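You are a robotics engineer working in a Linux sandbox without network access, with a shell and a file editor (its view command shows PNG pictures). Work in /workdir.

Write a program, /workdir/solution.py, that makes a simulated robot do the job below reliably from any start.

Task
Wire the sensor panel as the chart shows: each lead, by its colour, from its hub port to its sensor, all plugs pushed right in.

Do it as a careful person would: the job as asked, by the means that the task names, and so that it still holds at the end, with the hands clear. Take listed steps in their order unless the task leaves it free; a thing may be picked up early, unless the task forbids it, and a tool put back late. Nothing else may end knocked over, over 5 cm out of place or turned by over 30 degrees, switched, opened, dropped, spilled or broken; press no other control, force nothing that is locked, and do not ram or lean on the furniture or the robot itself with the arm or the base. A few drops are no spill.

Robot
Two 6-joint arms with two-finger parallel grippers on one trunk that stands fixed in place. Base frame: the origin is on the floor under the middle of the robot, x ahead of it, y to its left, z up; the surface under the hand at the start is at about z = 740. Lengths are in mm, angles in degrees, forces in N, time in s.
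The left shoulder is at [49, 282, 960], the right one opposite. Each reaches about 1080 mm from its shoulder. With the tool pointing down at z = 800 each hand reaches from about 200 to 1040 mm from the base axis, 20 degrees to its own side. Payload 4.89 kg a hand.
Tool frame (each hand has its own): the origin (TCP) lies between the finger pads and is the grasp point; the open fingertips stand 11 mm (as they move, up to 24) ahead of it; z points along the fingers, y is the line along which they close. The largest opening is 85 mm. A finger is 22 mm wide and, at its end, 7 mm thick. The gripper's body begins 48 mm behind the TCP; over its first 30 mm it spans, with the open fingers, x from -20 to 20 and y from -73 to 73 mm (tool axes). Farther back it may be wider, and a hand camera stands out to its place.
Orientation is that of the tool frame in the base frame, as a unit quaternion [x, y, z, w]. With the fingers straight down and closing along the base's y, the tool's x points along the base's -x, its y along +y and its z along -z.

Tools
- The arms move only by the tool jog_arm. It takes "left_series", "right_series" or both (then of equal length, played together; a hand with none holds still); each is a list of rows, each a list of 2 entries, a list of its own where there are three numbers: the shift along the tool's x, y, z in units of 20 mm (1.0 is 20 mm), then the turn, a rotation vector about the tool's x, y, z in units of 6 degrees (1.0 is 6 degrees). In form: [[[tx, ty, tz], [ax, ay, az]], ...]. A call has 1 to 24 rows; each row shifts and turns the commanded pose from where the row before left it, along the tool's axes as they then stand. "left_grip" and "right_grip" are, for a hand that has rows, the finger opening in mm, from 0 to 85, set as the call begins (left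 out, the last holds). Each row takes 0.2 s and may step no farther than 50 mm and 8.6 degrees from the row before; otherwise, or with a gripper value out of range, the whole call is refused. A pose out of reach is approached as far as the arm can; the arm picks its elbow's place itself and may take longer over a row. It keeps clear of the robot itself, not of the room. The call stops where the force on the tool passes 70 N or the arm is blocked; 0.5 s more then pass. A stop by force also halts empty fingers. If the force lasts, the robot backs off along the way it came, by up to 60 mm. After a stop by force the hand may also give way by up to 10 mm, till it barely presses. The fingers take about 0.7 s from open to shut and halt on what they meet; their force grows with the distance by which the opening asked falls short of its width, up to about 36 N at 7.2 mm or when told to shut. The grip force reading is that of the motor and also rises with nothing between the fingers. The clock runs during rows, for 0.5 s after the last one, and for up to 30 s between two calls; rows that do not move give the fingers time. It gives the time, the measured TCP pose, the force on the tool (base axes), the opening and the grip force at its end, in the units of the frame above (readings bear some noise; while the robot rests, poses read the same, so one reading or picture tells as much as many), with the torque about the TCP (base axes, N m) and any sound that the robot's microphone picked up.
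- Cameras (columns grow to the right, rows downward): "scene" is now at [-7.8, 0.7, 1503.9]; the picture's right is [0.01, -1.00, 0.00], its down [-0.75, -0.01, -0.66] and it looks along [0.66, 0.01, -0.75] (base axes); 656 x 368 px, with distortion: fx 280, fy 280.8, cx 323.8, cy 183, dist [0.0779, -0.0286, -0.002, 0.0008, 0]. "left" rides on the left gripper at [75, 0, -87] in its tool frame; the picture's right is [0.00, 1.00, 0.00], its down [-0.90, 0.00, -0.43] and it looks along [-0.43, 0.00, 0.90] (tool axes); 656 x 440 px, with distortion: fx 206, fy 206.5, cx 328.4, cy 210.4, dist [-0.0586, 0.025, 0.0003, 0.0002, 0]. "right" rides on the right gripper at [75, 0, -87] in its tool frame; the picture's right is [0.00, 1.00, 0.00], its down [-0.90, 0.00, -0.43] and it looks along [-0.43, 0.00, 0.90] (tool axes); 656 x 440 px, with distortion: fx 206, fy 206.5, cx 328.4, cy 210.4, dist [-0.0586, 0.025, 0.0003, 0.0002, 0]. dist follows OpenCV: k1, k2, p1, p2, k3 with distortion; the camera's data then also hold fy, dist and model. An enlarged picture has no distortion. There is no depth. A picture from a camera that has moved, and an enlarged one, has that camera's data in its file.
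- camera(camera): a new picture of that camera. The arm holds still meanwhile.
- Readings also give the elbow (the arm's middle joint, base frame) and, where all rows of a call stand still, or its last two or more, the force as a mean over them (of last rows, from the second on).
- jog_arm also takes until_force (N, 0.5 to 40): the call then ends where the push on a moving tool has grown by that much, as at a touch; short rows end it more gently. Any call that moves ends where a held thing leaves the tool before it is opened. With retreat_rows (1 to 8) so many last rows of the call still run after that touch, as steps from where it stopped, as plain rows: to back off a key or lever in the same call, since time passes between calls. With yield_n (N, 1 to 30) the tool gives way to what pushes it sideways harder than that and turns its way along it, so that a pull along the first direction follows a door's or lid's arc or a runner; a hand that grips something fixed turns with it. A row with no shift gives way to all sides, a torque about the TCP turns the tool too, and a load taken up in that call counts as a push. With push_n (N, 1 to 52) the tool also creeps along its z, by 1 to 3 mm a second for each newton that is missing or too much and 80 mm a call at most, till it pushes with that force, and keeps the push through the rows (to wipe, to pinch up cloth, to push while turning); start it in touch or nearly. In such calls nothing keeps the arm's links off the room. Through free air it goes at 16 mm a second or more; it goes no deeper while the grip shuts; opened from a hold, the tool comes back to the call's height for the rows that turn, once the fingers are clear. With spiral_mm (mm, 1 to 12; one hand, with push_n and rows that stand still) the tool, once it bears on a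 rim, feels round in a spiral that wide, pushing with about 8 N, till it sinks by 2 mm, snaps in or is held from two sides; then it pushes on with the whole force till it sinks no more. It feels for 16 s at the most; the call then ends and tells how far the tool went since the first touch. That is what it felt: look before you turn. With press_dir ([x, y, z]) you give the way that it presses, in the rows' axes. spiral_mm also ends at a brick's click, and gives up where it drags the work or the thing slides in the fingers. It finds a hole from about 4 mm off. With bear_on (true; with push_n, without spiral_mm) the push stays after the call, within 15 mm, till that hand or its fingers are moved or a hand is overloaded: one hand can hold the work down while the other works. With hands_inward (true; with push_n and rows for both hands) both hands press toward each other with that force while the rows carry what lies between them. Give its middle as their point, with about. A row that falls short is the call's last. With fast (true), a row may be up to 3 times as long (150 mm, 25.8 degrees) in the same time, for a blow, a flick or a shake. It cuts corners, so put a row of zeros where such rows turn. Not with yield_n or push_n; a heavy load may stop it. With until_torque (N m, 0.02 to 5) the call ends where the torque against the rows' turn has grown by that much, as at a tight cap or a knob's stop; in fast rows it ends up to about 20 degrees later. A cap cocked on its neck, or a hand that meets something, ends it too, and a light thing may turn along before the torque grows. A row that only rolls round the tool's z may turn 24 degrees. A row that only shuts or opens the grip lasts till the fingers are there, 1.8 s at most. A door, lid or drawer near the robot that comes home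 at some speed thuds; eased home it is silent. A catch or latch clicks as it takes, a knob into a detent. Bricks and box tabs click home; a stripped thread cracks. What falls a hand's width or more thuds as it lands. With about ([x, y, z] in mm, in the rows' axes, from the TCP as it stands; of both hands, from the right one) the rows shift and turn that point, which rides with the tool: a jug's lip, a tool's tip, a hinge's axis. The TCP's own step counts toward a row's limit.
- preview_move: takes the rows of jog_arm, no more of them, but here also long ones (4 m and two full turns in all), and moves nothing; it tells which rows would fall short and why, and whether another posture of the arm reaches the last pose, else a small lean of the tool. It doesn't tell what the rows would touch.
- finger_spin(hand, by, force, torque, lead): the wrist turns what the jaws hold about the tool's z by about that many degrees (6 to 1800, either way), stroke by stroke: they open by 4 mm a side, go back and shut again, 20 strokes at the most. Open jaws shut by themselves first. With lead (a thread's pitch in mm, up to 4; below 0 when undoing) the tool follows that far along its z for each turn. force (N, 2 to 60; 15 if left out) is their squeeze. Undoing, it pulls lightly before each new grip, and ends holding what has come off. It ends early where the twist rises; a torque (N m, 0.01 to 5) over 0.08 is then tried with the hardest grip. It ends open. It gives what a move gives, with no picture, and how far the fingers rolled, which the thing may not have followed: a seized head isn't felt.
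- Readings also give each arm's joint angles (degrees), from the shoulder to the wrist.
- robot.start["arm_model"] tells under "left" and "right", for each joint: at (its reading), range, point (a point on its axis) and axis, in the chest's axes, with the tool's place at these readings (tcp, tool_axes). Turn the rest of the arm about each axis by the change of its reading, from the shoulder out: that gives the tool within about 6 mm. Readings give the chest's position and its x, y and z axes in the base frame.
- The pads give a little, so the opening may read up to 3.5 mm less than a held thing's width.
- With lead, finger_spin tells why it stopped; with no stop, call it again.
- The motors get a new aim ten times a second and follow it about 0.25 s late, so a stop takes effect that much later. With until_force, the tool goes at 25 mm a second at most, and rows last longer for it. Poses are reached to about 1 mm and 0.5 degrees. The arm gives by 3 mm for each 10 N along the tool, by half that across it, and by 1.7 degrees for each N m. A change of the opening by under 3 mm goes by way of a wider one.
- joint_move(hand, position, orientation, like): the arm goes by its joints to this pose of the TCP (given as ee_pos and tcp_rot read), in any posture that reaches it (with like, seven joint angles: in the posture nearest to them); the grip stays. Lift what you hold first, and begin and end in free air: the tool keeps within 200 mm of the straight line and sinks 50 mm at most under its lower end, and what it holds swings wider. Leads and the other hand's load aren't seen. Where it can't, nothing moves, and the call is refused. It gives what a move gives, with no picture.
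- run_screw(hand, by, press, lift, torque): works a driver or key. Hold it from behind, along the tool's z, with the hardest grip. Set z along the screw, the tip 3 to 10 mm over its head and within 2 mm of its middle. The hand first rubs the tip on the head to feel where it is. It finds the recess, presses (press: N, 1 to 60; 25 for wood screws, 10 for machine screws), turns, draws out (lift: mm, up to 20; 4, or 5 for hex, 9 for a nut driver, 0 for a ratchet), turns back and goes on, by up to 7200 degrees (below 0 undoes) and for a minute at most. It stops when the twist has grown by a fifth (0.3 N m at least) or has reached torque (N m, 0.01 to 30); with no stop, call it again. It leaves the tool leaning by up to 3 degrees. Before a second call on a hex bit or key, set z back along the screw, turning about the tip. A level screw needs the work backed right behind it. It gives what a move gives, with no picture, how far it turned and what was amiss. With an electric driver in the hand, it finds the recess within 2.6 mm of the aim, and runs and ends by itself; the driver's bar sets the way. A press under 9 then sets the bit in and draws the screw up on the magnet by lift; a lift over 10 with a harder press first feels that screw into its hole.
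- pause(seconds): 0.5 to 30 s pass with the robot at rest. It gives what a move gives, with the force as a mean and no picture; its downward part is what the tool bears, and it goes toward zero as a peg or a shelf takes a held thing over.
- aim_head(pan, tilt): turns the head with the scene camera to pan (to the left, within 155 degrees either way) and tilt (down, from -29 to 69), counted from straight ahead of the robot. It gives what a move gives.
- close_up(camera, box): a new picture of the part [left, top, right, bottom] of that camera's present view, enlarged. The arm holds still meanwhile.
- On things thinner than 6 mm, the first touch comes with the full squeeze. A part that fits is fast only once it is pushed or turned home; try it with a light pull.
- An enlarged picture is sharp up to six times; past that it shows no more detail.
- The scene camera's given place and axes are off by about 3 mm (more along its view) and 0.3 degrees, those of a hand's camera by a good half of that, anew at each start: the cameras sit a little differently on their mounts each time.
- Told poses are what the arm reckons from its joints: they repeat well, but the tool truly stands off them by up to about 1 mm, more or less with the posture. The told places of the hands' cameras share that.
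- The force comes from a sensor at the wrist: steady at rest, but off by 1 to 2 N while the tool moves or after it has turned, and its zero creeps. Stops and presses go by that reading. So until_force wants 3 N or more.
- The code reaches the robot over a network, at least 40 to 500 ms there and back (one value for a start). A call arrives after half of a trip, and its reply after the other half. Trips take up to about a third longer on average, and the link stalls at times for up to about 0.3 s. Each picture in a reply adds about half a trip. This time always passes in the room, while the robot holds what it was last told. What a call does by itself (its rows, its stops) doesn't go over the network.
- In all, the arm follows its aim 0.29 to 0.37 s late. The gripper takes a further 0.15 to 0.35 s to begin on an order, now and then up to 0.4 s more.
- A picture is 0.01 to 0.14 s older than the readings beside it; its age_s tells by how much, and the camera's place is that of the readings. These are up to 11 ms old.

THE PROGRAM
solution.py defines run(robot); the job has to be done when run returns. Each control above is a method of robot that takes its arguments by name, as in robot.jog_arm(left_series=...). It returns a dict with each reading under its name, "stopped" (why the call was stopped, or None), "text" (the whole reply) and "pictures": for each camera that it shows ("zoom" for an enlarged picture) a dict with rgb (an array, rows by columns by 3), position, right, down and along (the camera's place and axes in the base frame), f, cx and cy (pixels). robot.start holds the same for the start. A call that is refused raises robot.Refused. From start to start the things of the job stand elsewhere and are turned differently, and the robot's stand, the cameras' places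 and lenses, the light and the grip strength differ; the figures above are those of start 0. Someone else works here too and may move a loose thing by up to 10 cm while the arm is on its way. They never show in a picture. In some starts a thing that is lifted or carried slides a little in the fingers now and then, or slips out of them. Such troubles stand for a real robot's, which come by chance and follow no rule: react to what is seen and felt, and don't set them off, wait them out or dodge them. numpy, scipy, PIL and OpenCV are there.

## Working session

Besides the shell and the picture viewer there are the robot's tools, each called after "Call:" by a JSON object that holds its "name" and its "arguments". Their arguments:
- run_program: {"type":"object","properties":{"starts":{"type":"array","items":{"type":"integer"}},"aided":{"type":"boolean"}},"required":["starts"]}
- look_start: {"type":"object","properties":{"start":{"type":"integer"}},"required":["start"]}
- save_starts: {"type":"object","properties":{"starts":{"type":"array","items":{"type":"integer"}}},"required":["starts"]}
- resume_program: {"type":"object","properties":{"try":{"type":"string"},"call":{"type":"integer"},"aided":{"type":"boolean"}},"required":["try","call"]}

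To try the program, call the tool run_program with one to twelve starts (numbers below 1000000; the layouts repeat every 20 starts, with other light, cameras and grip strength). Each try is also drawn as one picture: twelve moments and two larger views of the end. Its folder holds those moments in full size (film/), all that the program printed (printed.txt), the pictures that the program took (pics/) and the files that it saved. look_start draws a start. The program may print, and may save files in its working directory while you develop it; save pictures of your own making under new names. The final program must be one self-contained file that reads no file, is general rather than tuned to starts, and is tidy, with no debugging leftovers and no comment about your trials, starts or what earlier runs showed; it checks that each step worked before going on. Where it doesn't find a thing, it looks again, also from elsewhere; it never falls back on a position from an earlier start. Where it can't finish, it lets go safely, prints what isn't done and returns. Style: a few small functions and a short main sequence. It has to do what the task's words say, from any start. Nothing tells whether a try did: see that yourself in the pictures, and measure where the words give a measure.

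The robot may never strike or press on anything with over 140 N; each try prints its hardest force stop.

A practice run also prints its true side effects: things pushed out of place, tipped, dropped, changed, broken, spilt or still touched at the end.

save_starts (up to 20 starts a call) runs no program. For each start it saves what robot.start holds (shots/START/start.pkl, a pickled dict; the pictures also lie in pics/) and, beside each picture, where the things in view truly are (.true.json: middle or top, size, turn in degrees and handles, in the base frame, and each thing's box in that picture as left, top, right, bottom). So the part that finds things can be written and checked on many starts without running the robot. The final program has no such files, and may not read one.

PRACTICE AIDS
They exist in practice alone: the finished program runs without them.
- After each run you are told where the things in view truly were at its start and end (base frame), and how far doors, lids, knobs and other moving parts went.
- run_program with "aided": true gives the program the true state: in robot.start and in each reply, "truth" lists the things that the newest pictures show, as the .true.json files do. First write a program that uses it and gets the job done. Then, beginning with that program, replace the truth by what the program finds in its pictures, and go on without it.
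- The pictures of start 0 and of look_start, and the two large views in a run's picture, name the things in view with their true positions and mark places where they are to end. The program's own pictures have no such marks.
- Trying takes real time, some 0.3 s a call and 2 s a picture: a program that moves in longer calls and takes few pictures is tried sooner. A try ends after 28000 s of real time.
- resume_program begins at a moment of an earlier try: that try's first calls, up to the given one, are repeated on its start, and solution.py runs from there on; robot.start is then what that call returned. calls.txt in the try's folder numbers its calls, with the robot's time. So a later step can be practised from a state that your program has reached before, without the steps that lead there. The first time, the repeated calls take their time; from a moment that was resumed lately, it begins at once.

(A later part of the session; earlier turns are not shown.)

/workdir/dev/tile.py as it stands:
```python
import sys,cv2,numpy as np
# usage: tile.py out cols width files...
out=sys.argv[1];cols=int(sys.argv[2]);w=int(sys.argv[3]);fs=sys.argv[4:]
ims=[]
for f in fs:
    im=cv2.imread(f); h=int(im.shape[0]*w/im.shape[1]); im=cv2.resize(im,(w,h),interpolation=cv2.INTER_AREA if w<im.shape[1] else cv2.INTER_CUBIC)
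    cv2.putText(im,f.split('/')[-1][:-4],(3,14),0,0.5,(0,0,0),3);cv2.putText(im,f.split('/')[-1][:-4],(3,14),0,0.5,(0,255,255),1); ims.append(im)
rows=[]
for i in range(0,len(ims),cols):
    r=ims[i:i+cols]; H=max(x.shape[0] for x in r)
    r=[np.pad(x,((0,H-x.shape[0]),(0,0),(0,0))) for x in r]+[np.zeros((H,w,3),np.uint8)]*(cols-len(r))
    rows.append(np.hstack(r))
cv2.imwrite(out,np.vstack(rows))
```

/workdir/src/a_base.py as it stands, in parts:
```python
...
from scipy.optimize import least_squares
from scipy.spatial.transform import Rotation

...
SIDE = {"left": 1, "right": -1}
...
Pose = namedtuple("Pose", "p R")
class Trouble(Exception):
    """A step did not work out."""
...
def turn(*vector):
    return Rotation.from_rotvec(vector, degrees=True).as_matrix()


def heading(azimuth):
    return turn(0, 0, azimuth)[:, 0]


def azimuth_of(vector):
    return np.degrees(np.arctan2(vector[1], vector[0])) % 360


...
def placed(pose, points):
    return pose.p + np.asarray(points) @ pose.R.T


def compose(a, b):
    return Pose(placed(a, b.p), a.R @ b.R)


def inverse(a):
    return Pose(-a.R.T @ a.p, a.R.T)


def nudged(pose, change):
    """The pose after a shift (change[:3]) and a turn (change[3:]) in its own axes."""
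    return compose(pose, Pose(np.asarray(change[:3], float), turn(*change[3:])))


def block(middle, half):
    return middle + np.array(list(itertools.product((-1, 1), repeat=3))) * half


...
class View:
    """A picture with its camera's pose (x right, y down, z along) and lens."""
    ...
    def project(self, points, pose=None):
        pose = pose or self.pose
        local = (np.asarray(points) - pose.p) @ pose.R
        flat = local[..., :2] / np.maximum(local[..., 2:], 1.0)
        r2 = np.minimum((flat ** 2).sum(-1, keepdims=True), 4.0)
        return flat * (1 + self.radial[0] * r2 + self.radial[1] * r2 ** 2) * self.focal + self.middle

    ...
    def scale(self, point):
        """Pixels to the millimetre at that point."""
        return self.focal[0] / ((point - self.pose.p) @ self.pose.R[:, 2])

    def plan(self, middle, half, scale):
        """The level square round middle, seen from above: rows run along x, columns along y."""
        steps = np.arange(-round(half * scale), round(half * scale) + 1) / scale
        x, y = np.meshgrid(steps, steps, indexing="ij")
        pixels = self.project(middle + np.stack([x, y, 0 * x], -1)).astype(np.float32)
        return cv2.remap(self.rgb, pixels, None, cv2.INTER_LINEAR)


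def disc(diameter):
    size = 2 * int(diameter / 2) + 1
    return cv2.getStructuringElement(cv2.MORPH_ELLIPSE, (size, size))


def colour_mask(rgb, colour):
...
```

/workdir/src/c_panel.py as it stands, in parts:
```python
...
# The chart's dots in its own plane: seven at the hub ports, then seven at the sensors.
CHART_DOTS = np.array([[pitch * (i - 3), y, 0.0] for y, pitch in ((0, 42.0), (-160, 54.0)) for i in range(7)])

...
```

```bash
cd /workdir && cat dev/t1.py && ls runs/009_start0 runs/005_start0 runs/010_start20 && python3 dev/tile.py dev/t.png 2 700 runs/009_start0/scene.png runs/009_start1/scene.png runs/009_start2/sleft.png runs/009_start2/sright.png && python3 -c "
import pickle
p=pickle.load(open('runs/009_start0/sleft.pkl','rb'))
print({k:(v if k!='rgb' else v.shape) for k,v in p.items()})
p=pickle.load(open('runs/010_start20/t0.pkl','rb'))
print({k:(v if k!='rgb' else v.shape) for k,v in p.items()})
p=pickle.load(open('runs/009_start0/scene.pkl','rb'))
print({k:(v if k!='rgb' else v.shape) for k,v in p.items()})
"; nproc
```

```text
import sys; sys.path.insert(0,'/workdir/dev')
import pickle
exec(open('/workdir/src/a_base.py').read())
L=lambda f:pickle.load(open(f,'rb'))
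print(attitude(180),attitude(180,30))
PAL={'red':(255,0,0),'orange':(255,140,0),'yellow':(255,255,0),'green':(0,200,0),'blue':(0,90,255),'purple':(190,0,255),'white':(255,255,255)}
def paint(rgb):
    o=(rgb*0.25).astype(np.uint8)
    for c in COLOURS:o[colour_mask(rgb,c)>0]=PAL[c]
    return o
if __name__=='__main__':
    ims=[paint(L(f'runs/009_start{s}/panel.pkl')['rgb'])[:330] for s in(1,2,3,8)]+[paint(L(f)['rgb'])[:330] for f in('runs/010_start26/t0.pkl','runs/005_start0/s3.pkl')]
    cv2.imwrite('dev/t.png',np.vstack([np.hstack(ims[i:i+2]) for i in(0,2,4)])[...,::-1])
runs/005_start0:
a0.pkl
a0.png
a1.pkl
a1.png
a2.pkl
a2.png
a5.pkl
a5.png
calls.txt
film
film.png
left0.pkl
left0.png
left1.pkl
left1.png
left2.pkl
left2.png
left3.pkl
left3.png
left4.pkl
left4.png
pics
printed.txt
right0.pkl
right0.png
right1.pkl
right1.png
right2.pkl
right2.png
right3.pkl
right3.png
right4.pkl
right4.png
s0.pkl
s0.png
s1.pkl
s1.png
s10.pkl
s10.png
s11.pkl
s11.png
s2.pkl
s2.png
s3.pkl
s3.png
s4.pkl
s4.png
s5.pkl
s5.png
s6.pkl
s6.png
s7.pkl
s7.png
s8.pkl
s8.png
s9.pkl
s9.png
solution.py

runs/009_start0:
calls.txt
chart.pkl
chart.png
film
film.png
panel.pkl
panel.png
pics
printed.txt
scene.pkl
scene.png
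sleft.pkl
sleft.png
solution.py
sright.pkl
sright.png

runs/010_start20:
a00.pkl
a00.png
a01.pkl
a01.png
a02.pkl
a02.png
a03.pkl
a03.png
a04.pkl
a04.png
a05.pkl
a05.png
a06.pkl
a06.png
a07.pkl
a07.png
a08.pkl
a08.png
a09.pkl
a09.png
a10.pkl
a10.png
a11.pkl
a11.png
a12.pkl
a12.png
calls.txt
film
film.png
pics
printed.txt
solution.py
t0.pkl
t0.png
{'position': array([-7.8000e+00,  7.0000e-01,  1.5039e+03]), 'right': array([ 0.0098, -1.    ,  0.    ]), 'down': array([-0.7507, -0.0073, -0.6606]), 'along': array([ 0.6606,  0.0064, -0.7507]), 'f': 684.0, 'cx': 551.1, 'cy': 162.1, 'age_s': 0.088, 'rgb': (373, 656, 3)}
{'position': array([ 453.4, -355.4,  911.5]), 'right': array([ 0.2765,  0.961 , -0.0019]), 'down': array([ 0.8677, -0.2488,  0.4302]), 'along': array([ 0.413 , -0.1205, -0.9027]), 'f': 685.8, 'cx': 342.9, 'cy': 223.3, 'age_s': 0.044, 'rgb': (444, 656, 3), 'tool': (array([ 525.5, -376.6,  824.9]), array([[-0.96133381,  0.27537406, -0.00253746],
       [ 0.27538207,  0.9613278 , -0.00368411],
       [ 0.00142482, -0.00424043, -0.99998999]]))}
{'position': array([-7.8000e+00,  7.0000e-01,  1.5039e+03]), 'right': array([ 0.0097, -1.    ,  0.    ]), 'down': array([-0.7507, -0.0072, -0.6606]), 'along': array([ 0.6606,  0.0064, -0.7507]), 'f': 280.0, 'cx': 323.8, 'cy': 183.0, 'fy': 280.8, 'dist': array([ 0.0779, -0.0286, -0.002 ,  0.0008,  0.    ]), 'model': 'radial', 'age_s': 0.065, 'rgb': (368, 656, 3)}
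2
```

View /workdir/dev/t.png

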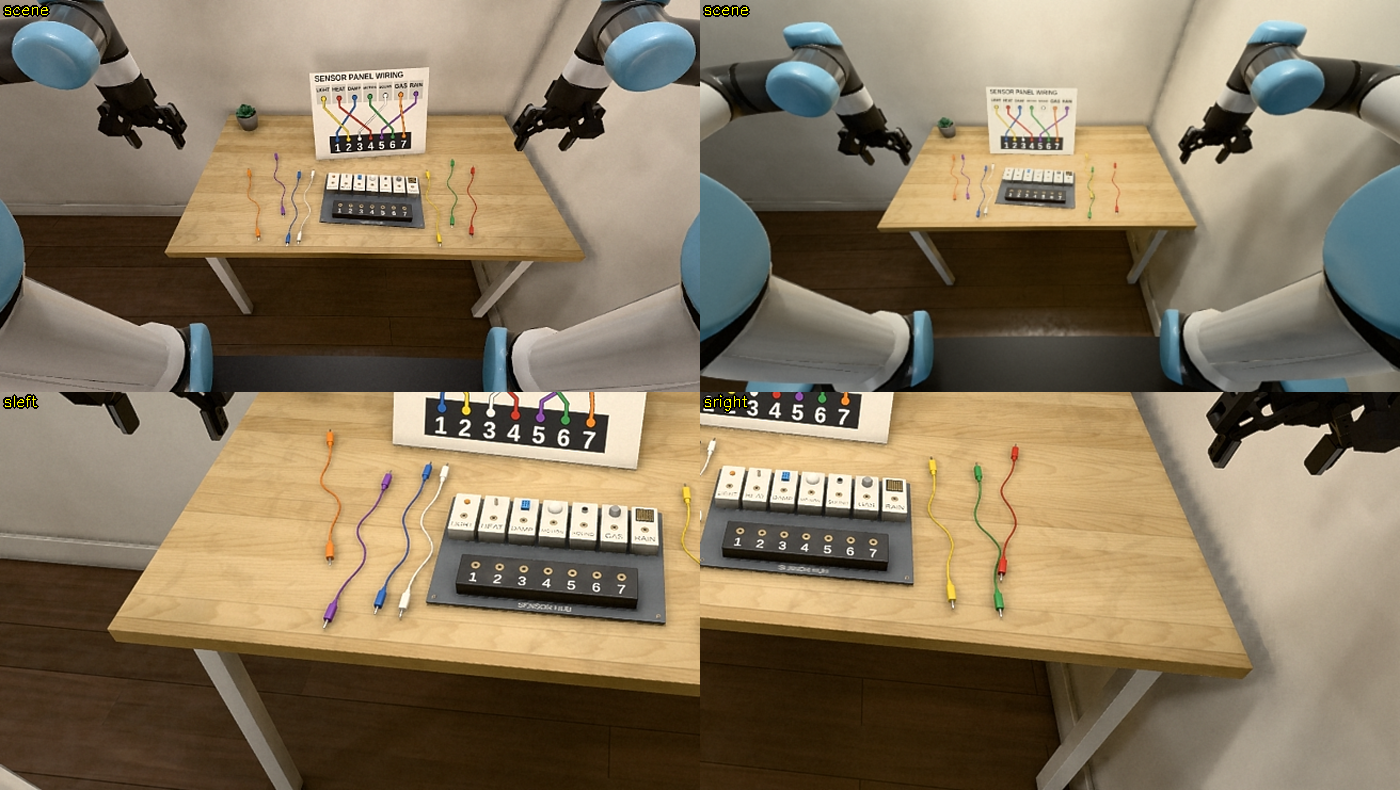

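```bash
cd /workdir && python3 dev/tile.py dev/t.png 4 350 runs/010_start20/t0.png runs/010_start26/t0.png runs/010_start22/t0.png runs/010_start20/a03.png runs/005_start0/s0.png runs/005_start0/s3.png runs/005_start0/s7.png runs/005_start0/a2.png runs/005_start0/right1.png runs/005_start0/left2.png runs/005_start0/s10.png runs/005_start0/a5.png; cat runs/*/printed.txt | grep -o "[a-z ,;]*commanded[a-z ,;]*" | sort | uniq -c; grep -h -i "until\|force" runs/007_start0/printed.txt | head -8; cat runs/008_start0/calls.txt | tail -n 8
```

```text
      1  the held thing left the tool; the commanded pose is now the measured one 
73 112.6 s jog_arm
74 115.0 s jog_arm
75 116.9 s jog_arm
76 117.1 s close_up
77 119.2 s jog_arm
78 121.5 s jog_arm
79 123.5 s jog_arm
80 123.5 s close_up
```

View /workdir/dev/t.png

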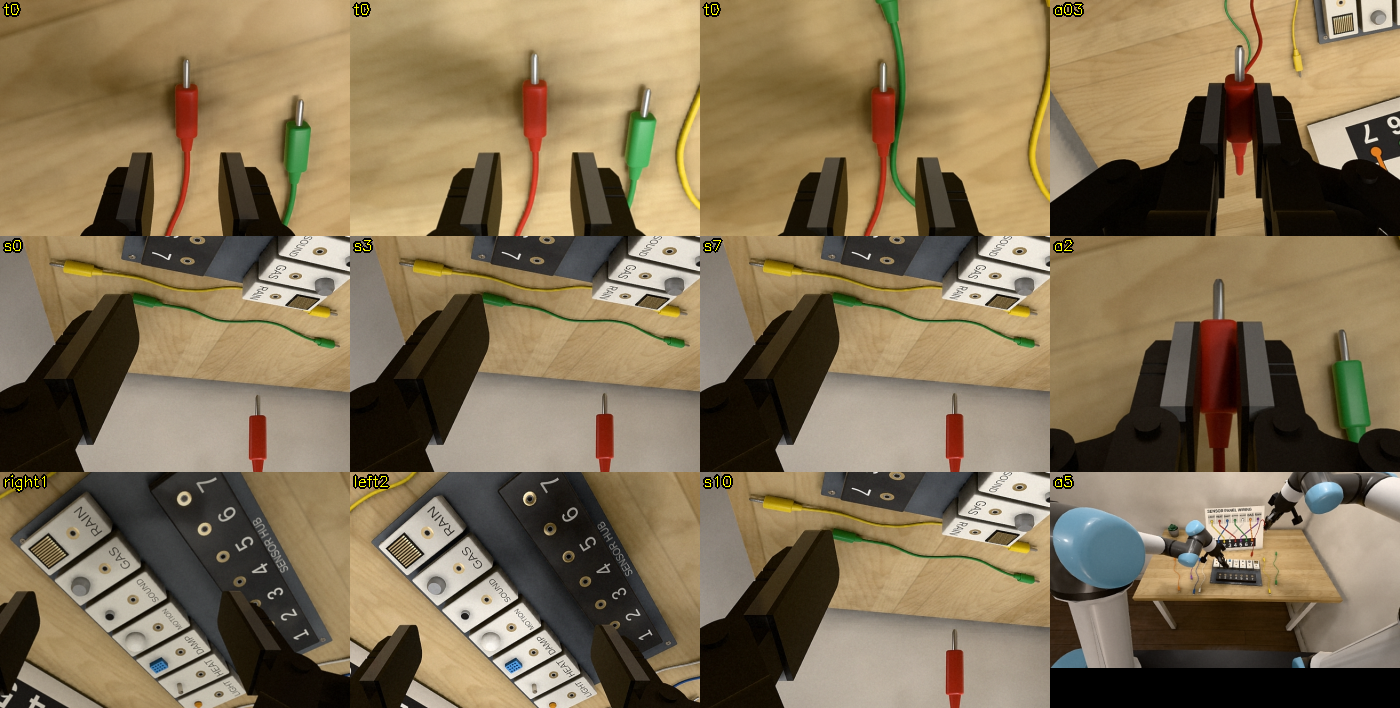

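```bash
cd /workdir && cat runs/*/printed.txt | grep -v "^left go\|^right go" | cut -c1-220 | sort | uniq -c | sort -rn | head -30; grep -h -v " None t " runs/00[678]_start0/printed.txt | cut -c1-330 | head -12; sed -n '/def run/,$p' runs/008_start0/solution.py
```

```text
      2     ['heard: snap']
      1 {'position': array([-7.7000e+00,  6.0000e-01,  1.5039e+03]), 'right': array([ 9.7e-03, -1.0e+00, -1.0e-04]), 'down': array([-0.7507, -0.0072, -0.6606]), 'along': array([ 0.6605,  0.0065, -0.7508]), 'f': 1065.8, 'cx': 248
      1 right_tcp_rot: [0.0, 1.0, 0.002, 0.0]
      1 right_moment: [-0.07, -0.16, 0.0]
      1 right_joint angles: [-13.3, 0.1, 0.0, 103.6, 103.7, 89.8, -13.3]
      1 right_gripper_width: 85.1
      1 right_grip_force: 0.0
      1 right_elbow: [62.1, -413.0, 1385.2]
      1 right_ee_pos: [559.4, -400.1, 1050.2]
      1 right_contact_force: [-1.2, 0.4, 0.0]
      1 right pause [ 600. -100. 1130.] err [-1.1 -0.6 -0.4] [-2.47 -9.53 -4.27] F [-0.3, -1.3, 0.4] w 10.9 j [13 60  0  1 12 78 13] None t 27.6
      1 right pause [ 600. -100. 1130.] err [-0.4 -0.6  0.1] [ 0.08 -0.14  0.2 ] F [-0.5, -0.7, -0.4] w 10.9 j [18 16  0 73 90 90 48] None t 23.4
      1 right pause [ 524.9 -376.6  825.5] err [-0.2  0.2  0.3] [-0.03 -0.23  0.26] F [-0.3, -0.7, 0.3] w 34.9 j [-11  14   0 128 141  90   4] None t 3.7
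      1 right pause [ 524.9 -376.6  766.5] err [-0.   0.1  0.3] [-0.03 -0.23  0.26] F [-0.3, -0.6, 0.2] w 34.9 j [-11  22   0 130 152  90   4] None t 6.7
      1 right pause [ 450.  -77. 1100.] err [ 0.4 -0.3  0.3] [ 0.19  0.08 -0.17] F [-0.4, 0.7, 0.2] w 10.9 j [ 38  -6   0 122 154 116  29] None t 17.5
      1 right joints allow a turn about the tool's z of: [180.0, -160.0]
      1 left_tcp_rot: [0.0, 1.0, 0.0, 0.0]
      1 left_moment: [-0.06, -0.07, 0.02]
      1 left_joint angles: [4.6, -4.7, 0.0, 101.8, 97.1, 90.0, 4.6]
      1 left_gripper_width: 85.1
      1 left_grip_force: 0.1
      1 left_elbow: [24.9, 416.0, 1384.1]
      1 left_ee_pos: [502.1, 249.7, 1093.7]
      1 left_contact_force: [-0.6, 0.4, -0.1]
      1 head pan, tilt: [0.6, 48.7]
      1 clock: 1.8
      1 chest position: [0.1, -0.3, 960.0]
      1 chest axes: [[1.0, -0.0001, 0.0], [0.0001, 1.0, 0.0001], [0.0, -0.0001, 1.0]]
      1 Traceback (most recent call last):
      1 KeyError: 'right'
    ['heard: snap']
    ['heard: pop']
    ['heard: snap']
(0, 0, 0, 0) tip [  1.02   0.51 -12.68] F [ 1.6  1.  16.1] None ['heard: snap'] 10.9
Traceback (most recent call last):
  File "solution.py", line 94, in run
    zoomat(g,h,cube(J+V(0,0,15),20),f'a{i}')
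    ~~~~~~^^^^^^^^^^^^^^^^^^^^^^^^^^^^^^^^^^
def run(robot):
    g=Rig(robot)
    h='right'
    R0=att(180,45);tip=V(13.7,0,43.1)
    J=V(596.2,-77,770.6)+V(-0.3,0,0)
    g.show=lambda *a:None
    for i,(dx,dy,tx,ty) in enumerate([(0,0,0,0),(1,0,0,0),(-1,0,0,0),(0,1,0,0),(0,-1,0,0),(1.7,0,0,0),(-1.7,0,0,0),(0,1.7,0,0),(0,-1.7,0,0),(2.5,0,0,0),(-2.5,0,0,0),(0,0,5,0),(0,0,0,5),(0,0,0,-5),(0,0,0,10),(0,0,0,-10),(0,0,0,20)]):
        R=rx(tx)@ry(ty)@R0
        Q=J+V(dx,dy,0)
        g.go(h,Q+V(0,0,4)-R@tip,R,still=2)
        f0=V(*g.last[h+'_contact_force'])
        r=g.go(h,Q+V(0,0,-21)-R@tip,R,step=4,still=1)
        p,Rm=g.pose(h)
        print((dx,dy,tx,ty),'tip',p+Rm@tip-J,'F',V(*r[h+'_contact_force'])-f0,r['stopped'],[l for l in r['text'].split('\n') if 'heard' in l],r[h+'_gripper_width'])
        g.go(h,Q+V(0,0,4)-R@tip,R,step=5,still=1)
        zoomat(g,h,cube(J+V(0,0,15),20),f'a{i}')
```

```bash
cd /workdir && python3 - <<'E'
import pickle
s=pickle.load(open('shots/0/start.pkl','rb'))
m=s['arm_model']
print({k:type(v) for k,v in m.items()})
for h in ('left','right'):
    print(h,m[h] if not isinstance(m[h],dict) else {k:(v if k!='joints' else [(j['at'],j['range']) for j in v]) for k,v in m[h].items()})
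print([k for k in s])
E
sed -i 's/CHART_DOTS = np.array(\[\[pitch \* (i - 3), y, 0.0\] for y, pitch in ((0, 42.0), (-160, 54.0))/CHART_DOTS = np.array([[pitch * (i - 3), y, 0.0] for y, pitch in ((0, 42.0), (-147, 55.5))/' src/c_panel.py; grep -n CHART_DOTS src/c_panel.py; python3 -c "
import json;d=json.load(open('shots/0/pics/000_scene.true.json'));print(json.dumps(d)[:1500])"
```

```text
{'left': <class 'dict'>, 'right': <class 'dict'>}
left {'at': [4.6, -4.74, 0.0, 101.78, 97.08, 90.01, 4.6], 'range': [[-170.0, 170.0], [-95.0, 112.0], [0.0, 0.0], [2.0, 164.0], [-66.0, 273.0], [-170.0, 170.0], [-175.0, 175.0]], 'point': [[60.0, 420.0, 0.0], [48.9, 282.4, 0.0], [48.9, 282.4, 0.0], [24.5, 415.8, 423.5], [412.2, 384.7, 375.5], [402.1, 258.1, 375.5], [501.8, 250.1, 275.5]], 'axis': [[0.0, 0.0, -1.0], [0.0801, 0.9968, 0.0], [0.0, 0.0, 0.0], [0.0801, 0.9968, 0.0], [-0.0801, -0.9968, 0.0], [0.9968, -0.0801, 0.0006], [-0.0006, -0.0001, 1.0]], 'slides': [False, False, False, False, False, False, False], 'tcp': [501.9, 250.1, 133.5], 'tool_axes': [[-1.0, -0.0001, -0.0006], [-0.0001, 1.0, 0.0001], [0.0006, 0.0001, -1.0]]}
right {'at': [11.14, 7.54, 0.0, 92.75, 100.3, 90.02, 11.16], 'range': [[-170.0, 170.0], [-95.0, 112.0], [0.0, 0.0], [2.0, 164.0], [-66.0, 273.0], [-170.0, 170.0], [-175.0, 175.0]], 'point': [[60.0, -420.0, 0.0], [33.3, -284.6, 0.0], [33.3, -284.6, 0.0], [113.4, -402.4, 421.3], [491.8, -327.8, 351.3], [467.3, -203.2, 351.3], [565.4, -183.9, 251.4]], 'axis': [[0.0, 0.0, 1.0], [-0.1932, 0.9812, 0.0], [0.0, 0.0, 0.0], [-0.1932, 0.9812, 0.0], [0.1932, -0.9812, 0.0], [-0.9812, -0.1932, -0.0003], [0.0003, -0.0003, -1.0]], 'slides': [False, False, False, False, False, False, False], 'tcp': [565.5, -184.0, 109.3], 'tool_axes': [[-1.0, 0.0004, -0.0003], [0.0004, 1.0, -0.0003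], [0.0003, -0.0003, -1.0]]}
['stopped', 'text', 'clock', 'left_ee_pos', 'left_tcp_rot', 'left_contact_force', 'left_moment', 'left_gripper_width', 'left_grip_force', 'left_joint angles', 'left_elbow', 'right_ee_pos', 'right_tcp_rot', 'right_contact_force', 'right_moment', 'right_gripper_width', 'right_grip_force', 'right_joint angles', 'right_elbow', 'chest position', 'chest axes', 'head pan, tilt', 'pictures', 'arm_model']
70:CHART_DOTS = np.array([[pitch * (i - 3), y, 0.0] for y, pitch in ((0, 42.0), (-147, 55.5)) for i in range(7)])
97:        error = cv2.solvePnPGeneric(CHART_DOTS[dots[:-1].ravel()], rays, np.eye(3), None,
{"time_s": 0.0, "things": [{"name": "blue sensor lead", "centre": [625.0, 179.0, 742.0], "corners": [[741.0, 179.0, 745.0], [741.0, 179.0, 745.0], [509.0, 180.0, 745.0], [509.0, 180.0, 745.0]], "top_z": 745.0, "box": [271, 168, 280, 218]}, {"name": "blue sensor plug", "centre": [486.0, 180.0, 745.0], "size": [11.0, 11.0, 49.0], "yaw": 90.0, "tilt": 90, "foot_top_z": [740.0, 751.0], "box": [267, 218, 272, 232]}, {"name": "blue sensor plug", "centre": [765.0, 179.0, 745.0], "size": [11.0, 11.0, 49.0], "yaw": -90.0, "tilt": 90, "foot_top_z": [740.0, 751.0], "box": [278, 159, 282, 168]}, {"name": "yellow sensor lead", "centre": [631.0, -279.0, 742.0], "corners": [[747.0, -285.0, 745.0], [747.0, -285.0, 745.0], [515.0, -274.0, 745.0], [515.0, -274.0, 745.0]], "top_z": 745.0, "box": [399, 168, 411, 218]}, {"name": "yellow sensor plug", "centre": [491.0, -273.0, 745.0], "size": [11.0, 11.0, 49.0], "yaw": 87.0, "tilt": 90, "foot_top_z": [740.0, 751.0], "box": [409, 218, 414, 232]}, {"name": "yellow sensor plug", "centre": [770.0, -286.0, 745.0], "size": [11.0, 11.0, 49.0], "yaw": -93.0, "tilt": 90, "foot_top_z": [740.0, 751.0], "box": [399, 159, 403, 168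]}, {"name": "white sensor lead", "centre": [631.0, 138.0, 742.0], "corners": [[746.0, 131.0, 745.0], [746.0, 131.0, 745.0], [515.0, 146.0, 745.0], [515.0, 146.0, 745.0]], "top_z": 745.0, "box": [282, 167, 293, 217]}, {"name": "white sensor plug", "centre": [492.0, 147.0, 745.0], "size": [11.0, 11.0, 49.0], "yaw": 86.0, "tilt": 90, "f
```

```bash
cd /workdir && cat > src/b_rig.py <<'E'


# ---------------------------------------------------------------- the robot

def rows_between(start, goal, count):
    """Equal rows for jog_arm that lead straight from one pose to another."""
    spin = Rotation.from_matrix(start.R.T @ goal.R).as_rotvec(degrees=True) / count
    shift = start.R.T @ (goal.p - start.p) / count
    return [[(turn(*-spin * i) @ shift / 20).tolist(), (spin / 6).tolist()] for i in range(count)]


def gap(a, b):
    """The distance and the angle between two poses."""
    return np.linalg.norm(a.p - b.p), np.degrees(Rotation.from_matrix(a.R.T @ b.R).magnitude())


class Rig:
    """The robot with its latest readings and what is known of its cameras."""

    def __init__(self, robot):
        self.robot, self.reading, self.heard = robot, robot.start, ""
        self.lens = {name: View(self.call("camera", camera=name)["pictures"][name]) for name in ("scene", *SIDE)}
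        self.mount = {hand: compose(inverse(self.pose(hand)), self.lens[hand].pose) for hand in SIDE}
        self.mount_error = dict.fromkeys(self.lens, np.zeros(6))

    def call(self, control, **arguments):
        try:
            self.reading = getattr(self.robot, control)(**arguments)
        except self.robot.Refused as refusal:
            raise Trouble(f"{control} was refused: {refusal}") from refusal
        self.heard += "".join(line for line in self.reading["text"].splitlines() if "heard" in line)
        return self.reading

    def pose(self, hand):
        return Pose(np.array(self.reading[hand + "_ee_pos"], float),
                    Rotation.from_quat(self.reading[hand + "_tcp_rot"]).as_matrix())

    def force(self, hand):
        return np.array(self.reading[hand + "_contact_force"], float)

    def width(self, hand):
        return self.reading[hand + "_gripper_width"]

    def jog(self, goals, step=40, still=0, **options):
        """Straight moves of one hand or both. Gives the reason if the robot stopped them."""
        gaps = np.array([gap(self.pose(hand), goal) for hand, goal in goals.items()])
        count = int((gaps / [step, min(8, step / 3)]).max()) + 1
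        series = {hand: rows_between(self.pose(hand), goal, count) + [[[0, 0, 0], [0, 0, 0]]] * still
                  for hand, goal in goals.items()}
        for first in range(0, count + still, 24):
            rows = {hand + "_series": series[hand][first:first + 24] for hand in goals}
            if self.call("jog_arm", **rows, **options)["stopped"]:
                break
        return self.reading["stopped"]

    def move(self, step=40, within=3.0, **goals):
        """Moves through free air, repeated till each hand is within that distance of its goal."""
        for _ in range(3):
            stopped = self.jog(goals, step)
            gaps = np.array([gap(self.pose(hand), goal) for hand, goal in goals.items()])
            if stopped or (gaps.max(0) < [within, 1.5]).all():
                break
        if stopped or (gaps.max(0) > [3.0, 2.0]).any():
            raise Trouble(stopped or "a hand cannot get where it is to go")

    def grip(self, hand, opening):
        self.jog({hand: self.pose(hand)}, still=3, **{hand + "_grip": opening})

    def look(self, camera, points):
        """An enlarged view of those points."""
        lens = self.lens[camera]
        pose = compose(self.pose(camera), self.mount[camera]) if camera in SIDE else lens.pose
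        pixels = np.clip(lens.project(points, pose), 0, lens.rgb.shape[1::-1])
        if np.ptp(pixels, axis=0).min() < 8:
            raise Trouble(f"the place is out of the {camera} camera's view")
        box = [int(edge) for edge in (*pixels.min(0), *pixels.max(0))]
        view = View(self.call("close_up", camera=camera, box=box)["pictures"]["zoom"])
        view.pose = nudged(view.pose, self.mount_error[camera])
        return view
E
cat > src/d_plug.py <<'E'


# ---------------------------------------------------------------- plugs

def ring(radius, z):
    return [[*radius * heading(angle)[:2], z] for angle in range(0, 360, 30)]


# The convex parts of a plug: its body with cut edges, the strain relief and the pin.
PLUG_PARTS = [np.vstack([block(0, [4.5, 4.5, 12.0] + np.eye(3)[axis]) for axis in range(3)]),
              np.array(ring(3.6, -12) + ring(2.6, -22)), np.array(ring(1.75, 12) + ring(1.75, 27))]


def beyond(pixels, corners):
    """How far each pixel lies outside the convex hull of the corners."""
    planes = ConvexHull(corners, qhull_options="QJ").equations
    return (pixels @ planes[:, :2].T + planes[:, 2]).max(1)


def off_outline(view, plug, pixels):
    """How far, in mm, each pixel lies outside the plug's outline."""
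    parts = [beyond(pixels, view.project(placed(plug, part))) for part in PLUG_PARTS]
    return np.min(parts, axis=0) / view.scale(plug.p)


def thick_parts(mask, scale):
    """What is left of a mask without the cables."""
    return cv2.morphologyEx(cv2.morphologyEx(mask, cv2.MORPH_CLOSE, disc(1.5 * scale)), cv2.MORPH_OPEN, disc(5 * scale))


def edge_pixels(mask):
    outlines = cv2.findContours(mask, cv2.RETR_EXTERNAL, cv2.CHAIN_APPROX_NONE)[0]
    pixels = np.vstack([np.empty((0, 1, 2)), *outlines])[:, 0]
    return pixels[((pixels > 0) & (pixels < np.subtract(mask.shape[::-1], 1))).all(1)]


def fit_plug(views, colour, guess, leeway):
    """The pose that fits a plug to its outline in the views, and the share of the outline that agrees.

    leeway tells by how much the guess may be off along and about each of its axes.
    """
    edges = []
    for view in views:
        pixels = edge_pixels(thick_parts(colour_mask(view.rgb, colour), view.scale(guess.p)))
        pixels = pixels[off_outline(view, guess, pixels) < 8]
        edges.append(pixels[::len(pixels) // 150 + 1])
    if min(map(len, edges)) < 20:
        return guess, 0.0

    def misses(x):
        return [off_outline(view, nudged(guess, x * leeway), pixels) for view, pixels in zip(views, edges)]

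    def residuals(x, softness):
        miss = np.concatenate(misses(x))
        return np.concatenate([miss / np.sqrt(1 + (miss / softness) ** 2), x * 0.6])

    x = np.zeros(6)
    for softness in (4.0, 1.5, 0.5):
        x = least_squares(residuals, x, args=(softness,), diff_step=None, xtol=1e-3, max_nfev=25).x
    return nudged(guess, x * leeway), np.mean(np.abs(np.concatenate(misses(x))) < 0.7)


def lying(middle, azimuth):
    """A plug on a level surface, its x axis up."""
    return Pose(middle, turn(0, 0, azimuth) @ turn(0, 90, 0) @ turn(0, 0, 180))


def lying_plugs(view, colour, middle, half, scale):
    """The rough poses of the plugs of that colour which lie in the level square round middle."""
    mask = colour_mask(view.plan(middle, half, scale), colour)
    count, labels = cv2.connectedComponents(thick_parts(mask, scale))
    plugs = []
    for label in range(1, count):
        points = np.argwhere(labels == label) / scale - half
        variances, axes = np.linalg.eigh(np.cov(points.T))
        width, length = np.sqrt(12 * variances)
        if 6 < width < 19 and 18 < length < 48:
            centre, axis = points.mean(0), axes[:, 1]
            near = np.argwhere(mask) / scale - half - centre
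            along = near[np.hypot(*near.T) < 45] @ axis
            axis = -axis if (along > 18).sum() > (along < -18).sum() else axis
            plugs.append(lying(middle + [*centre, 0], azimuth_of(axis)))
    return plugs
E
sed -i 's/^from scipy.spatial.transform import Rotation/from scipy.spatial import ConvexHull\nfrom scipy.spatial.transform import Rotation/' src/a_base.py
cat > dev/all.py <<'E'
import sys,glob,pickle,time,json; sys.path.insert(0,'/workdir/dev')
for _f in sorted(glob.glob('/workdir/src/[a-y]_*.py')): exec(compile(open(_f).read(),_f,'exec'))
L=lambda f:pickle.load(open(f,'rb'))
np.set_printoptions(precision=2,suppress=True,linewidth=200)
def draw(view,plug,rgb=None,col=(0,255,255)):
    im=(view.rgb if rgb is None else rgb).copy()
    for part in PLUG_PARTS:
        h=cv2.convexHull(view.project(placed(plug,part)).astype(np.float32))
        cv2.polylines(im,[(h*16).astype(np.int32)],True,col,1,cv2.LINE_AA,4)
    return im
def tiles(ims,cols,w,out='/workdir/dev/t.png'):
    ims=[cv2.resize(i,(w,int(i.shape[0]*w/i.shape[1])),interpolation=cv2.INTER_AREA) for i in ims]
    H=max(i.shape[0] for i in ims); ims=[np.pad(i,((0,H-i.shape[0]),(0,0),(0,0))) for i in ims]
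    ims+= [ims[0]*0]*(-len(ims)%cols)
    cv2.imwrite(out,np.vstack([np.hstack(ims[i:i+cols]) for i in range(0,len(ims),cols)])[...,::-1])
E
cat > dev/t3.py <<'E'
exec(open('/workdir/dev/all.py').read())
ims=[]
for s in range(20,28):
    T=json.load(open(f'shots/{s-20}/pics/000_scene.true.json'))['things']
    pic=L(f'runs/010_start{s}/t0.pkl');v=View(pic)
    mid=pic['tool'][0]-[0,0,79.5]
    t=time.time()
    c=lying_plugs(v,'red',mid,50,3)
    pl,q=fit_plug([v],'red',c[0],np.array([1,10,10,15,3,5.]))
    tr=[(x['centre'],x['yaw']) for x in T if x['name']=='red sensor plug']
    print(s,len(c),c[0].p,pl.p+pl.R[:,2]*2.5,round(azimuth_of(pl.R[:,2])-90,1),round(q,2),tr[:1],round(time.time()-t,2))
    ims.append(draw(v,pl)[60:330,200:500])
for s in (20,22,23,26):
    pic=L(f'runs/010_start{s}/a03.pkl');v=View(pic);tool=Pose(*pic['tool'])
    g=compose(tool,Pose(np.array([0,0,20.]),turn(0,90,0)))
    pl,q=fit_plug([v],'red',g,np.array([4,1,4,1,10,1.]))
    l=compose(inverse(tool),pl);print(l.p,l.R[:,2],q)
    ims.append(draw(v,pl)[60:330,200:500])
tiles(ims,4,300)
E
python3 dev/t3.py
```

```text
20 1 [ 529.3  -375.68  745.4 ] [ 525.63 -374.68  743.74] 74.4 0.93 [([523.0, -376.0, 745.0], 74.0)] 0.2
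21 1 [ 624.68 -286.33  744.8 ] [ 619.92 -285.55  744.15] 80.7 0.94 [([619.0, -286.0, 745.0], 80.0)] 0.07
22 1 [ 635.01 -255.89  745.3 ] [ 631.62 -255.19  743.87] 78.1 0.93 [([627.0, -254.0, 745.0], 78.0)] 0.07
23 1 [ 607.34 -273.04  745.9 ] [ 603.88 -272.54  744.29] 81.8 0.87 [([603.0, -270.0, 745.0], 82.0)] 0.09
24 1 [ 455.36 -281.82  745.8 ] [ 451.28 -282.41  744.53] 96.8 0.94 [([450.0, -282.0, 745.0], 96.0)] 0.07
25 1 [ 449.84 -312.22  745.5 ] [ 446.23 -312.33  744.31] 91.6 0.85 [([445.0, -313.0, 745.0], 91.0)] 0.09
26 1 [ 585.48 -259.55  745.4 ] [ 582.   -259.12  743.96] 83.0 0.86 [([581.0, -259.0, 745.0], 83.0)] 0.09
27 1 [ 463.42 -314.79  745.9 ] [ 459.88 -313.81  745.21] 68.7 0.61 [([459.0, -312.0, 745.0], 69.0)] 0.1Traceback (most recent call last):
  File "/workdir/dev/t3.py", line 14, in <module>
    pic=L(f'runs/010_start{s}/a03.pkl');v=View(pic);tool=Pose(*pic['tool'])
                                                               ~~~^^^^^^^^
KeyError: 'tool'
```

View /workdir/dev/t.png

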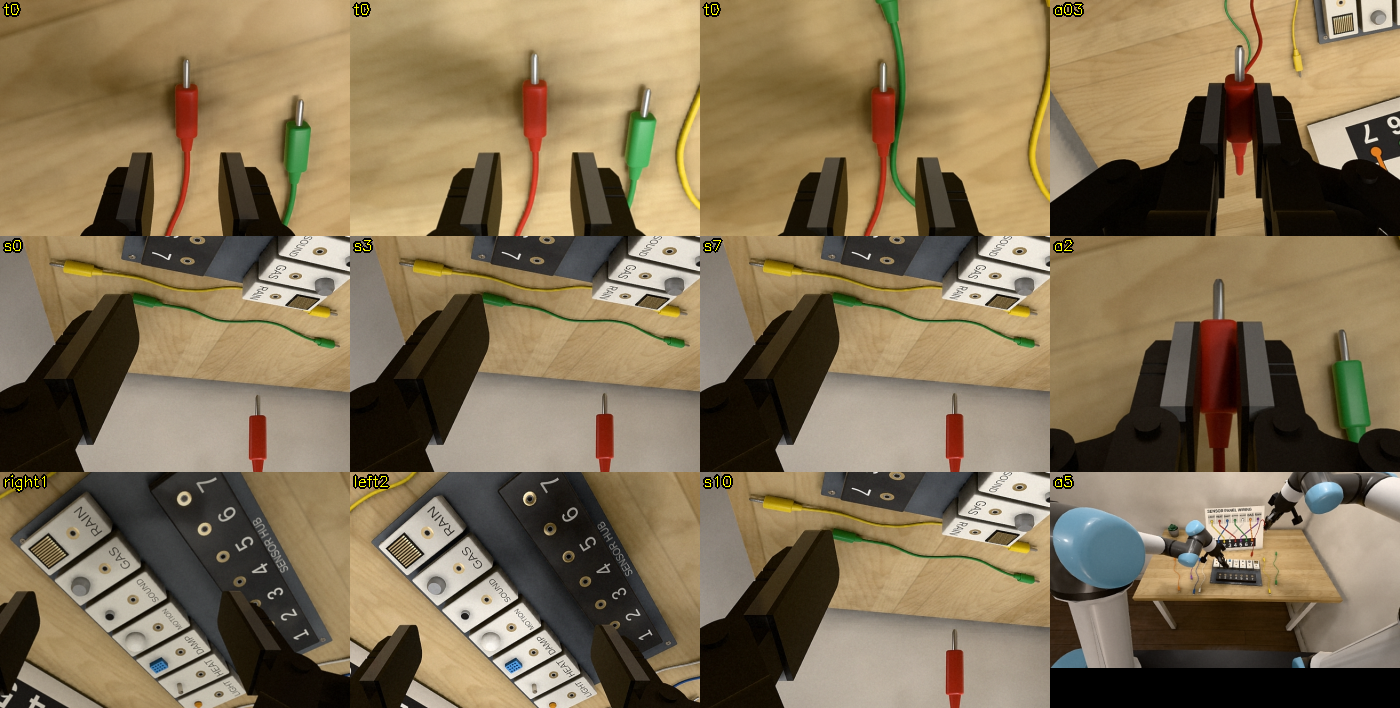

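```bash
cd /workdir && python3 - <<'E'
import re
s=open('dev/t3.py').read()
s=s[:s.index("for s in (20,22")]+'''
def tool_of(v):
    m=Pose(np.array([75,0,-87.]),np.array([[0,1,0],[-.903,0,-.43],[-.43,0,.903]]).T)
    return compose(v.pose,inverse(m))
for f,ph in [(f'runs/010_start{s}/a03.pkl',90) for s in (20,23,26)]+[('runs/005_start0/a2.pkl',45)]:
    pic=L(f);v=View(pic);tool=tool_of(v)
    g=compose(tool,Pose(np.array([0,0,20.]),turn(0,ph,0)))
    pl,q=fit_plug([v],'red',g,np.array([4,1,4,1,10,1.]))
    l=compose(inverse(tool),pl);print(l.p,l.R[:,2],q)
    ims.append(draw(v,pl)[60:420,130:530])
tiles(ims,4,350)
'''
s=s.replace("[60:330,200:500]","[100:290,240:450]")
open('dev/t3.py','w').write(s)
E
python3 dev/t3.py | tail -n 4
```

```text
[-2.59  1.14 21.18] [ 0.99 -0.   -0.17] 0.47183098591549294
[-2.81 -1.96 22.06] [ 0.99  0.   -0.12] 0.4214876033057851
[-2.83 -0.13 22.17] [ 0.99 -0.   -0.11] 0.4098360655737705
[-5.61 -0.6  25.63] [0.76 0.   0.66] 0.7092198581560284
```

View /workdir/dev/t.png

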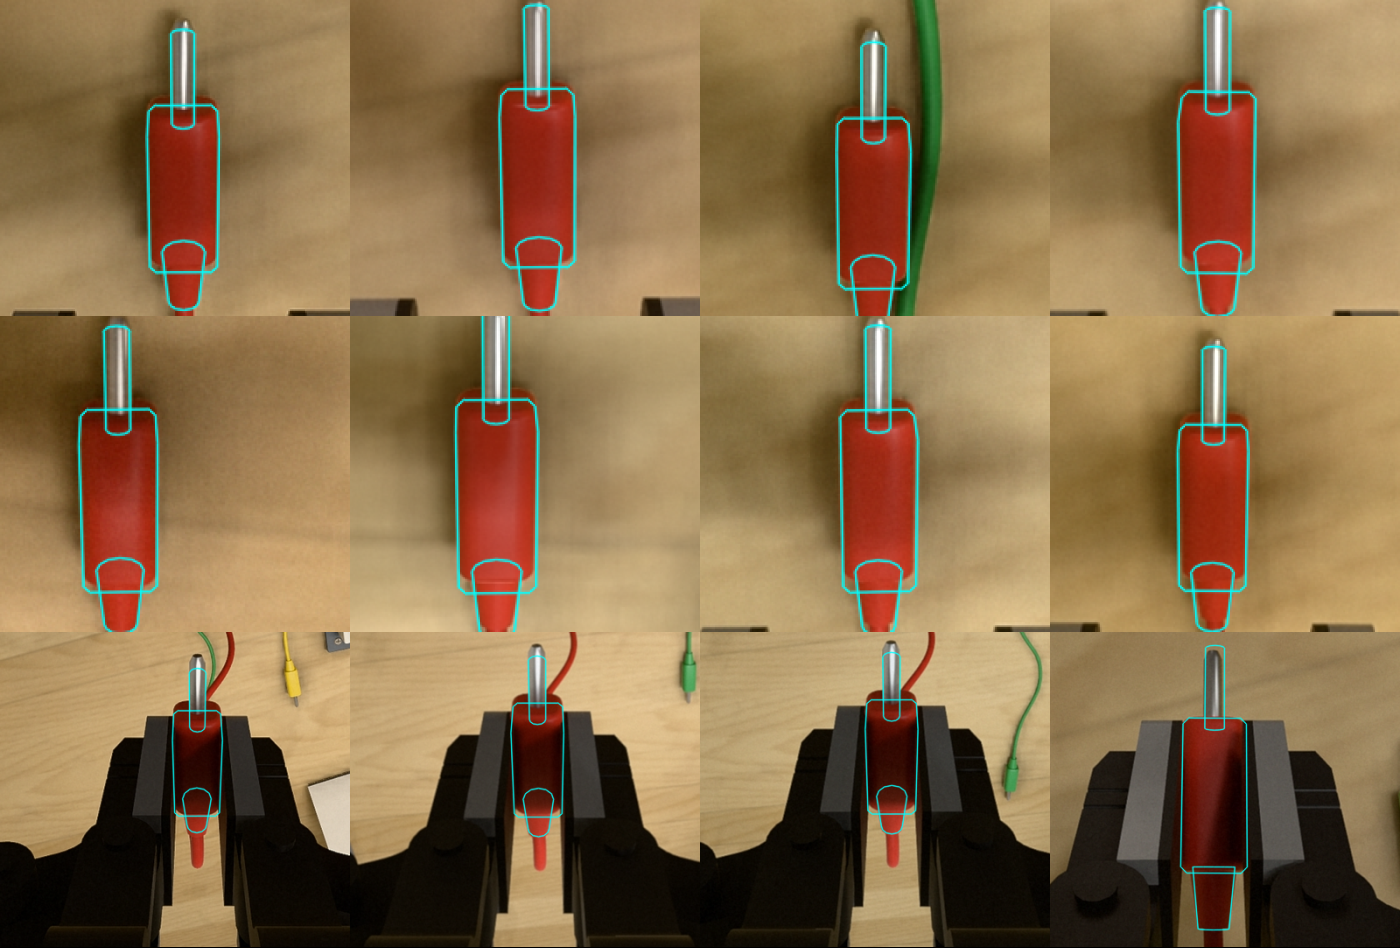

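```bash
cd /workdir && cat > dev/t4.py <<'E'
exec(open('/workdir/dev/all.py').read())
ims=[]
for f,box in(('runs/010_start26/t0.pkl',(80,310,280,420)),('runs/005_start0/s3.pkl',(280,444,425,525)),('runs/005_start0/a2.pkl',(60,444,215,450)),('runs/010_start26/a03.pkl',(60,350,260,440))):
    rgb=L(f)['rgb'];m=colour_mask(rgb,'red')
    r=rgb[box[0]:box[1],box[2]:box[3]];m=m[box[0]:box[1],box[2]:box[3]]
    r=(255*(r/255.)**0.6).astype(np.uint8)
    k=350/r.shape[1]
    r=cv2.resize(r,None,fx=k,fy=k,interpolation=cv2.INTER_CUBIC);m=cv2.resize(m*255,None,fx=k,fy=k)>127
    cv2.drawContours(r,cv2.findContours(m.astype(np.uint8),cv2.RETR_LIST,cv2.CHAIN_APPROX_NONE)[0],-1,(0,255,255),1)
    ims.append(r)
tiles(ims,4,350)
E
python3 dev/t4.py
```

```text
(no output)
```

View /workdir/dev/t.png

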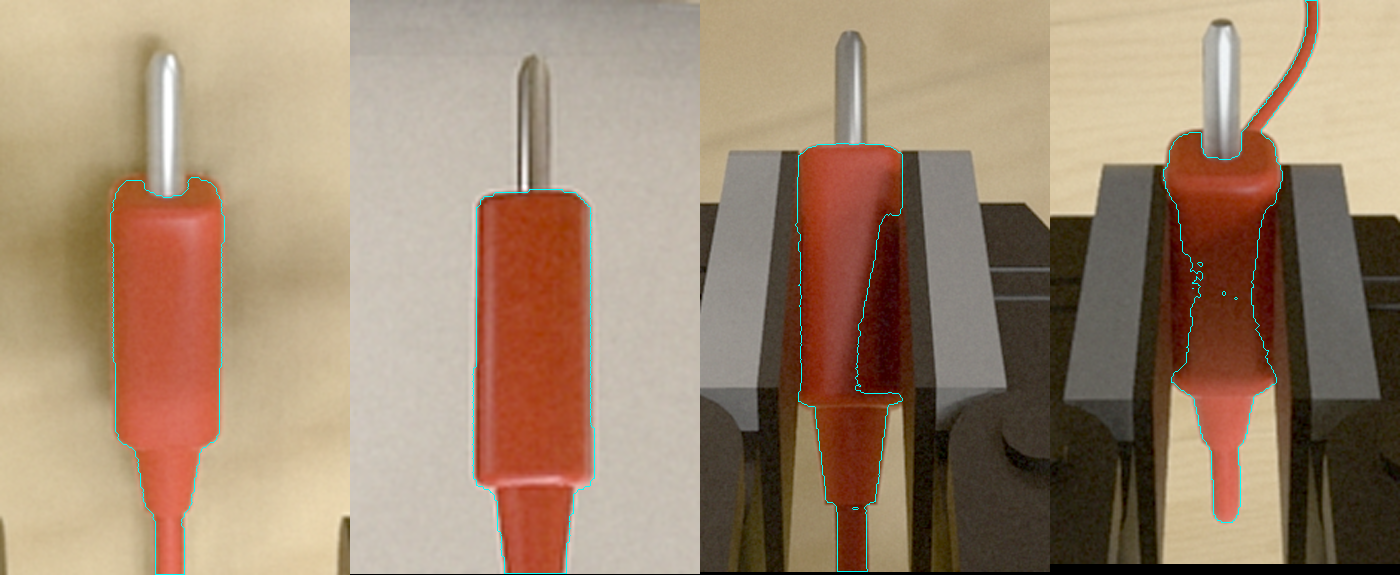

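```bash
cd /workdir && python3 - <<'E'
s=open('src/d_plug.py').read()
s=s.replace('''def edge_pixels(mask):
    outlines = cv2.findContours(mask, cv2.RETR_EXTERNAL, cv2.CHAIN_APPROX_NONE)[0]
    pixels = np.vstack([np.empty((0, 1, 2)), *outlines])[:, 0]
    return pixels[((pixels > 0) & (pixels < np.subtract(mask.shape[::-1], 1))).all(1)]
''','''def edge_pixels(view, colour, scale):
    """The outline of thick things of that colour, but not where it runs into shadow or a finger."""
    mask = colour_mask(view.rgb, colour)
    outlines = cv2.findContours(mask, cv2.RETR_EXTERNAL, cv2.CHAIN_APPROX_NONE)[0]
    edges = cv2.drawContours(np.zeros_like(mask), outlines, -1, 1)
    dark = (cv2.blur(view.rgb, (3, 3)).max(2) < 55) & (mask == 0)
    edges &= cv2.dilate(thick_parts(mask, scale), disc(5 * scale)) & ~cv2.dilate(dark.astype(np.uint8), disc(1.2 * scale))
    return np.argwhere(edges[1:-1, 1:-1])[:, ::-1] + 1.0
''')
s=s.replace("edge_pixels(thick_parts(colour_mask(view.rgb, colour), view.scale(guess.p)))","edge_pixels(view, colour, view.scale(guess.p))")
s=s.replace(" diff_step=None,","")
s=s.replace('''    parts = [beyond(pixels, view.project(placed(plug, part))) for part in PLUG_PARTS]
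''','''    parts = [beyond(pixels, view.project(placed(plug, part))) for part in PLUG_PARTS[:2]]
''')
open('src/d_plug.py','w').write(s)
E
python3 dev/t3.py
```

```text
20 1 [ 529.3  -375.68  745.4 ] [ 524.54 -374.46  744.44] 74.6 0.89 [([523.0, -376.0, 745.0], 74.0)] 0.17
21 1 [ 624.68 -286.33  744.8 ] [ 619.24 -285.42  744.22] 80.6 0.91 [([619.0, -286.0, 745.0], 80.0)] 0.08
22 1 [ 635.01 -255.89  745.3 ] [ 630.31 -254.62  744.8 ] 77.7 0.81 [([627.0, -254.0, 745.0], 78.0)] 0.08
23 1 [ 607.34 -273.04  745.9 ] [ 602.76 -272.33  744.8 ] 81.7 0.91 [([603.0, -270.0, 745.0], 82.0)] 0.07
24 1 [ 455.36 -281.82  745.8 ] [ 450.18 -282.56  744.72] 96.8 0.89 [([450.0, -282.0, 745.0], 96.0)] 0.07
25 1 [ 449.84 -312.22  745.5 ] [ 445.16 -312.46  744.32] 91.7 0.87 [([445.0, -313.0, 745.0], 91.0)] 0.07
26 1 [ 585.48 -259.55  745.4 ] [ 580.82 -259.    744.31] 83.1 0.9 [([581.0, -259.0, 745.0], 83.0)] 0.08
27 1 [ 463.42 -314.79  745.9 ] [ 458.81 -313.5   745.76] 68.9 0.9 [([459.0, -312.0, 745.0], 69.0)] 0.09
[-2.21  1.26 22.92] [1.   0.   0.01] 0.7619047619047619
[-1.96 -1.81 22.88] [ 1.   -0.    0.01] 0.723404255319149
[-3.15 -0.22 25.2 ] [ 1.   -0.    0.04] 0.723404255319149
[-3.61 -0.91 22.5 ] [0.75 0.01 0.66] 0.8203125
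```

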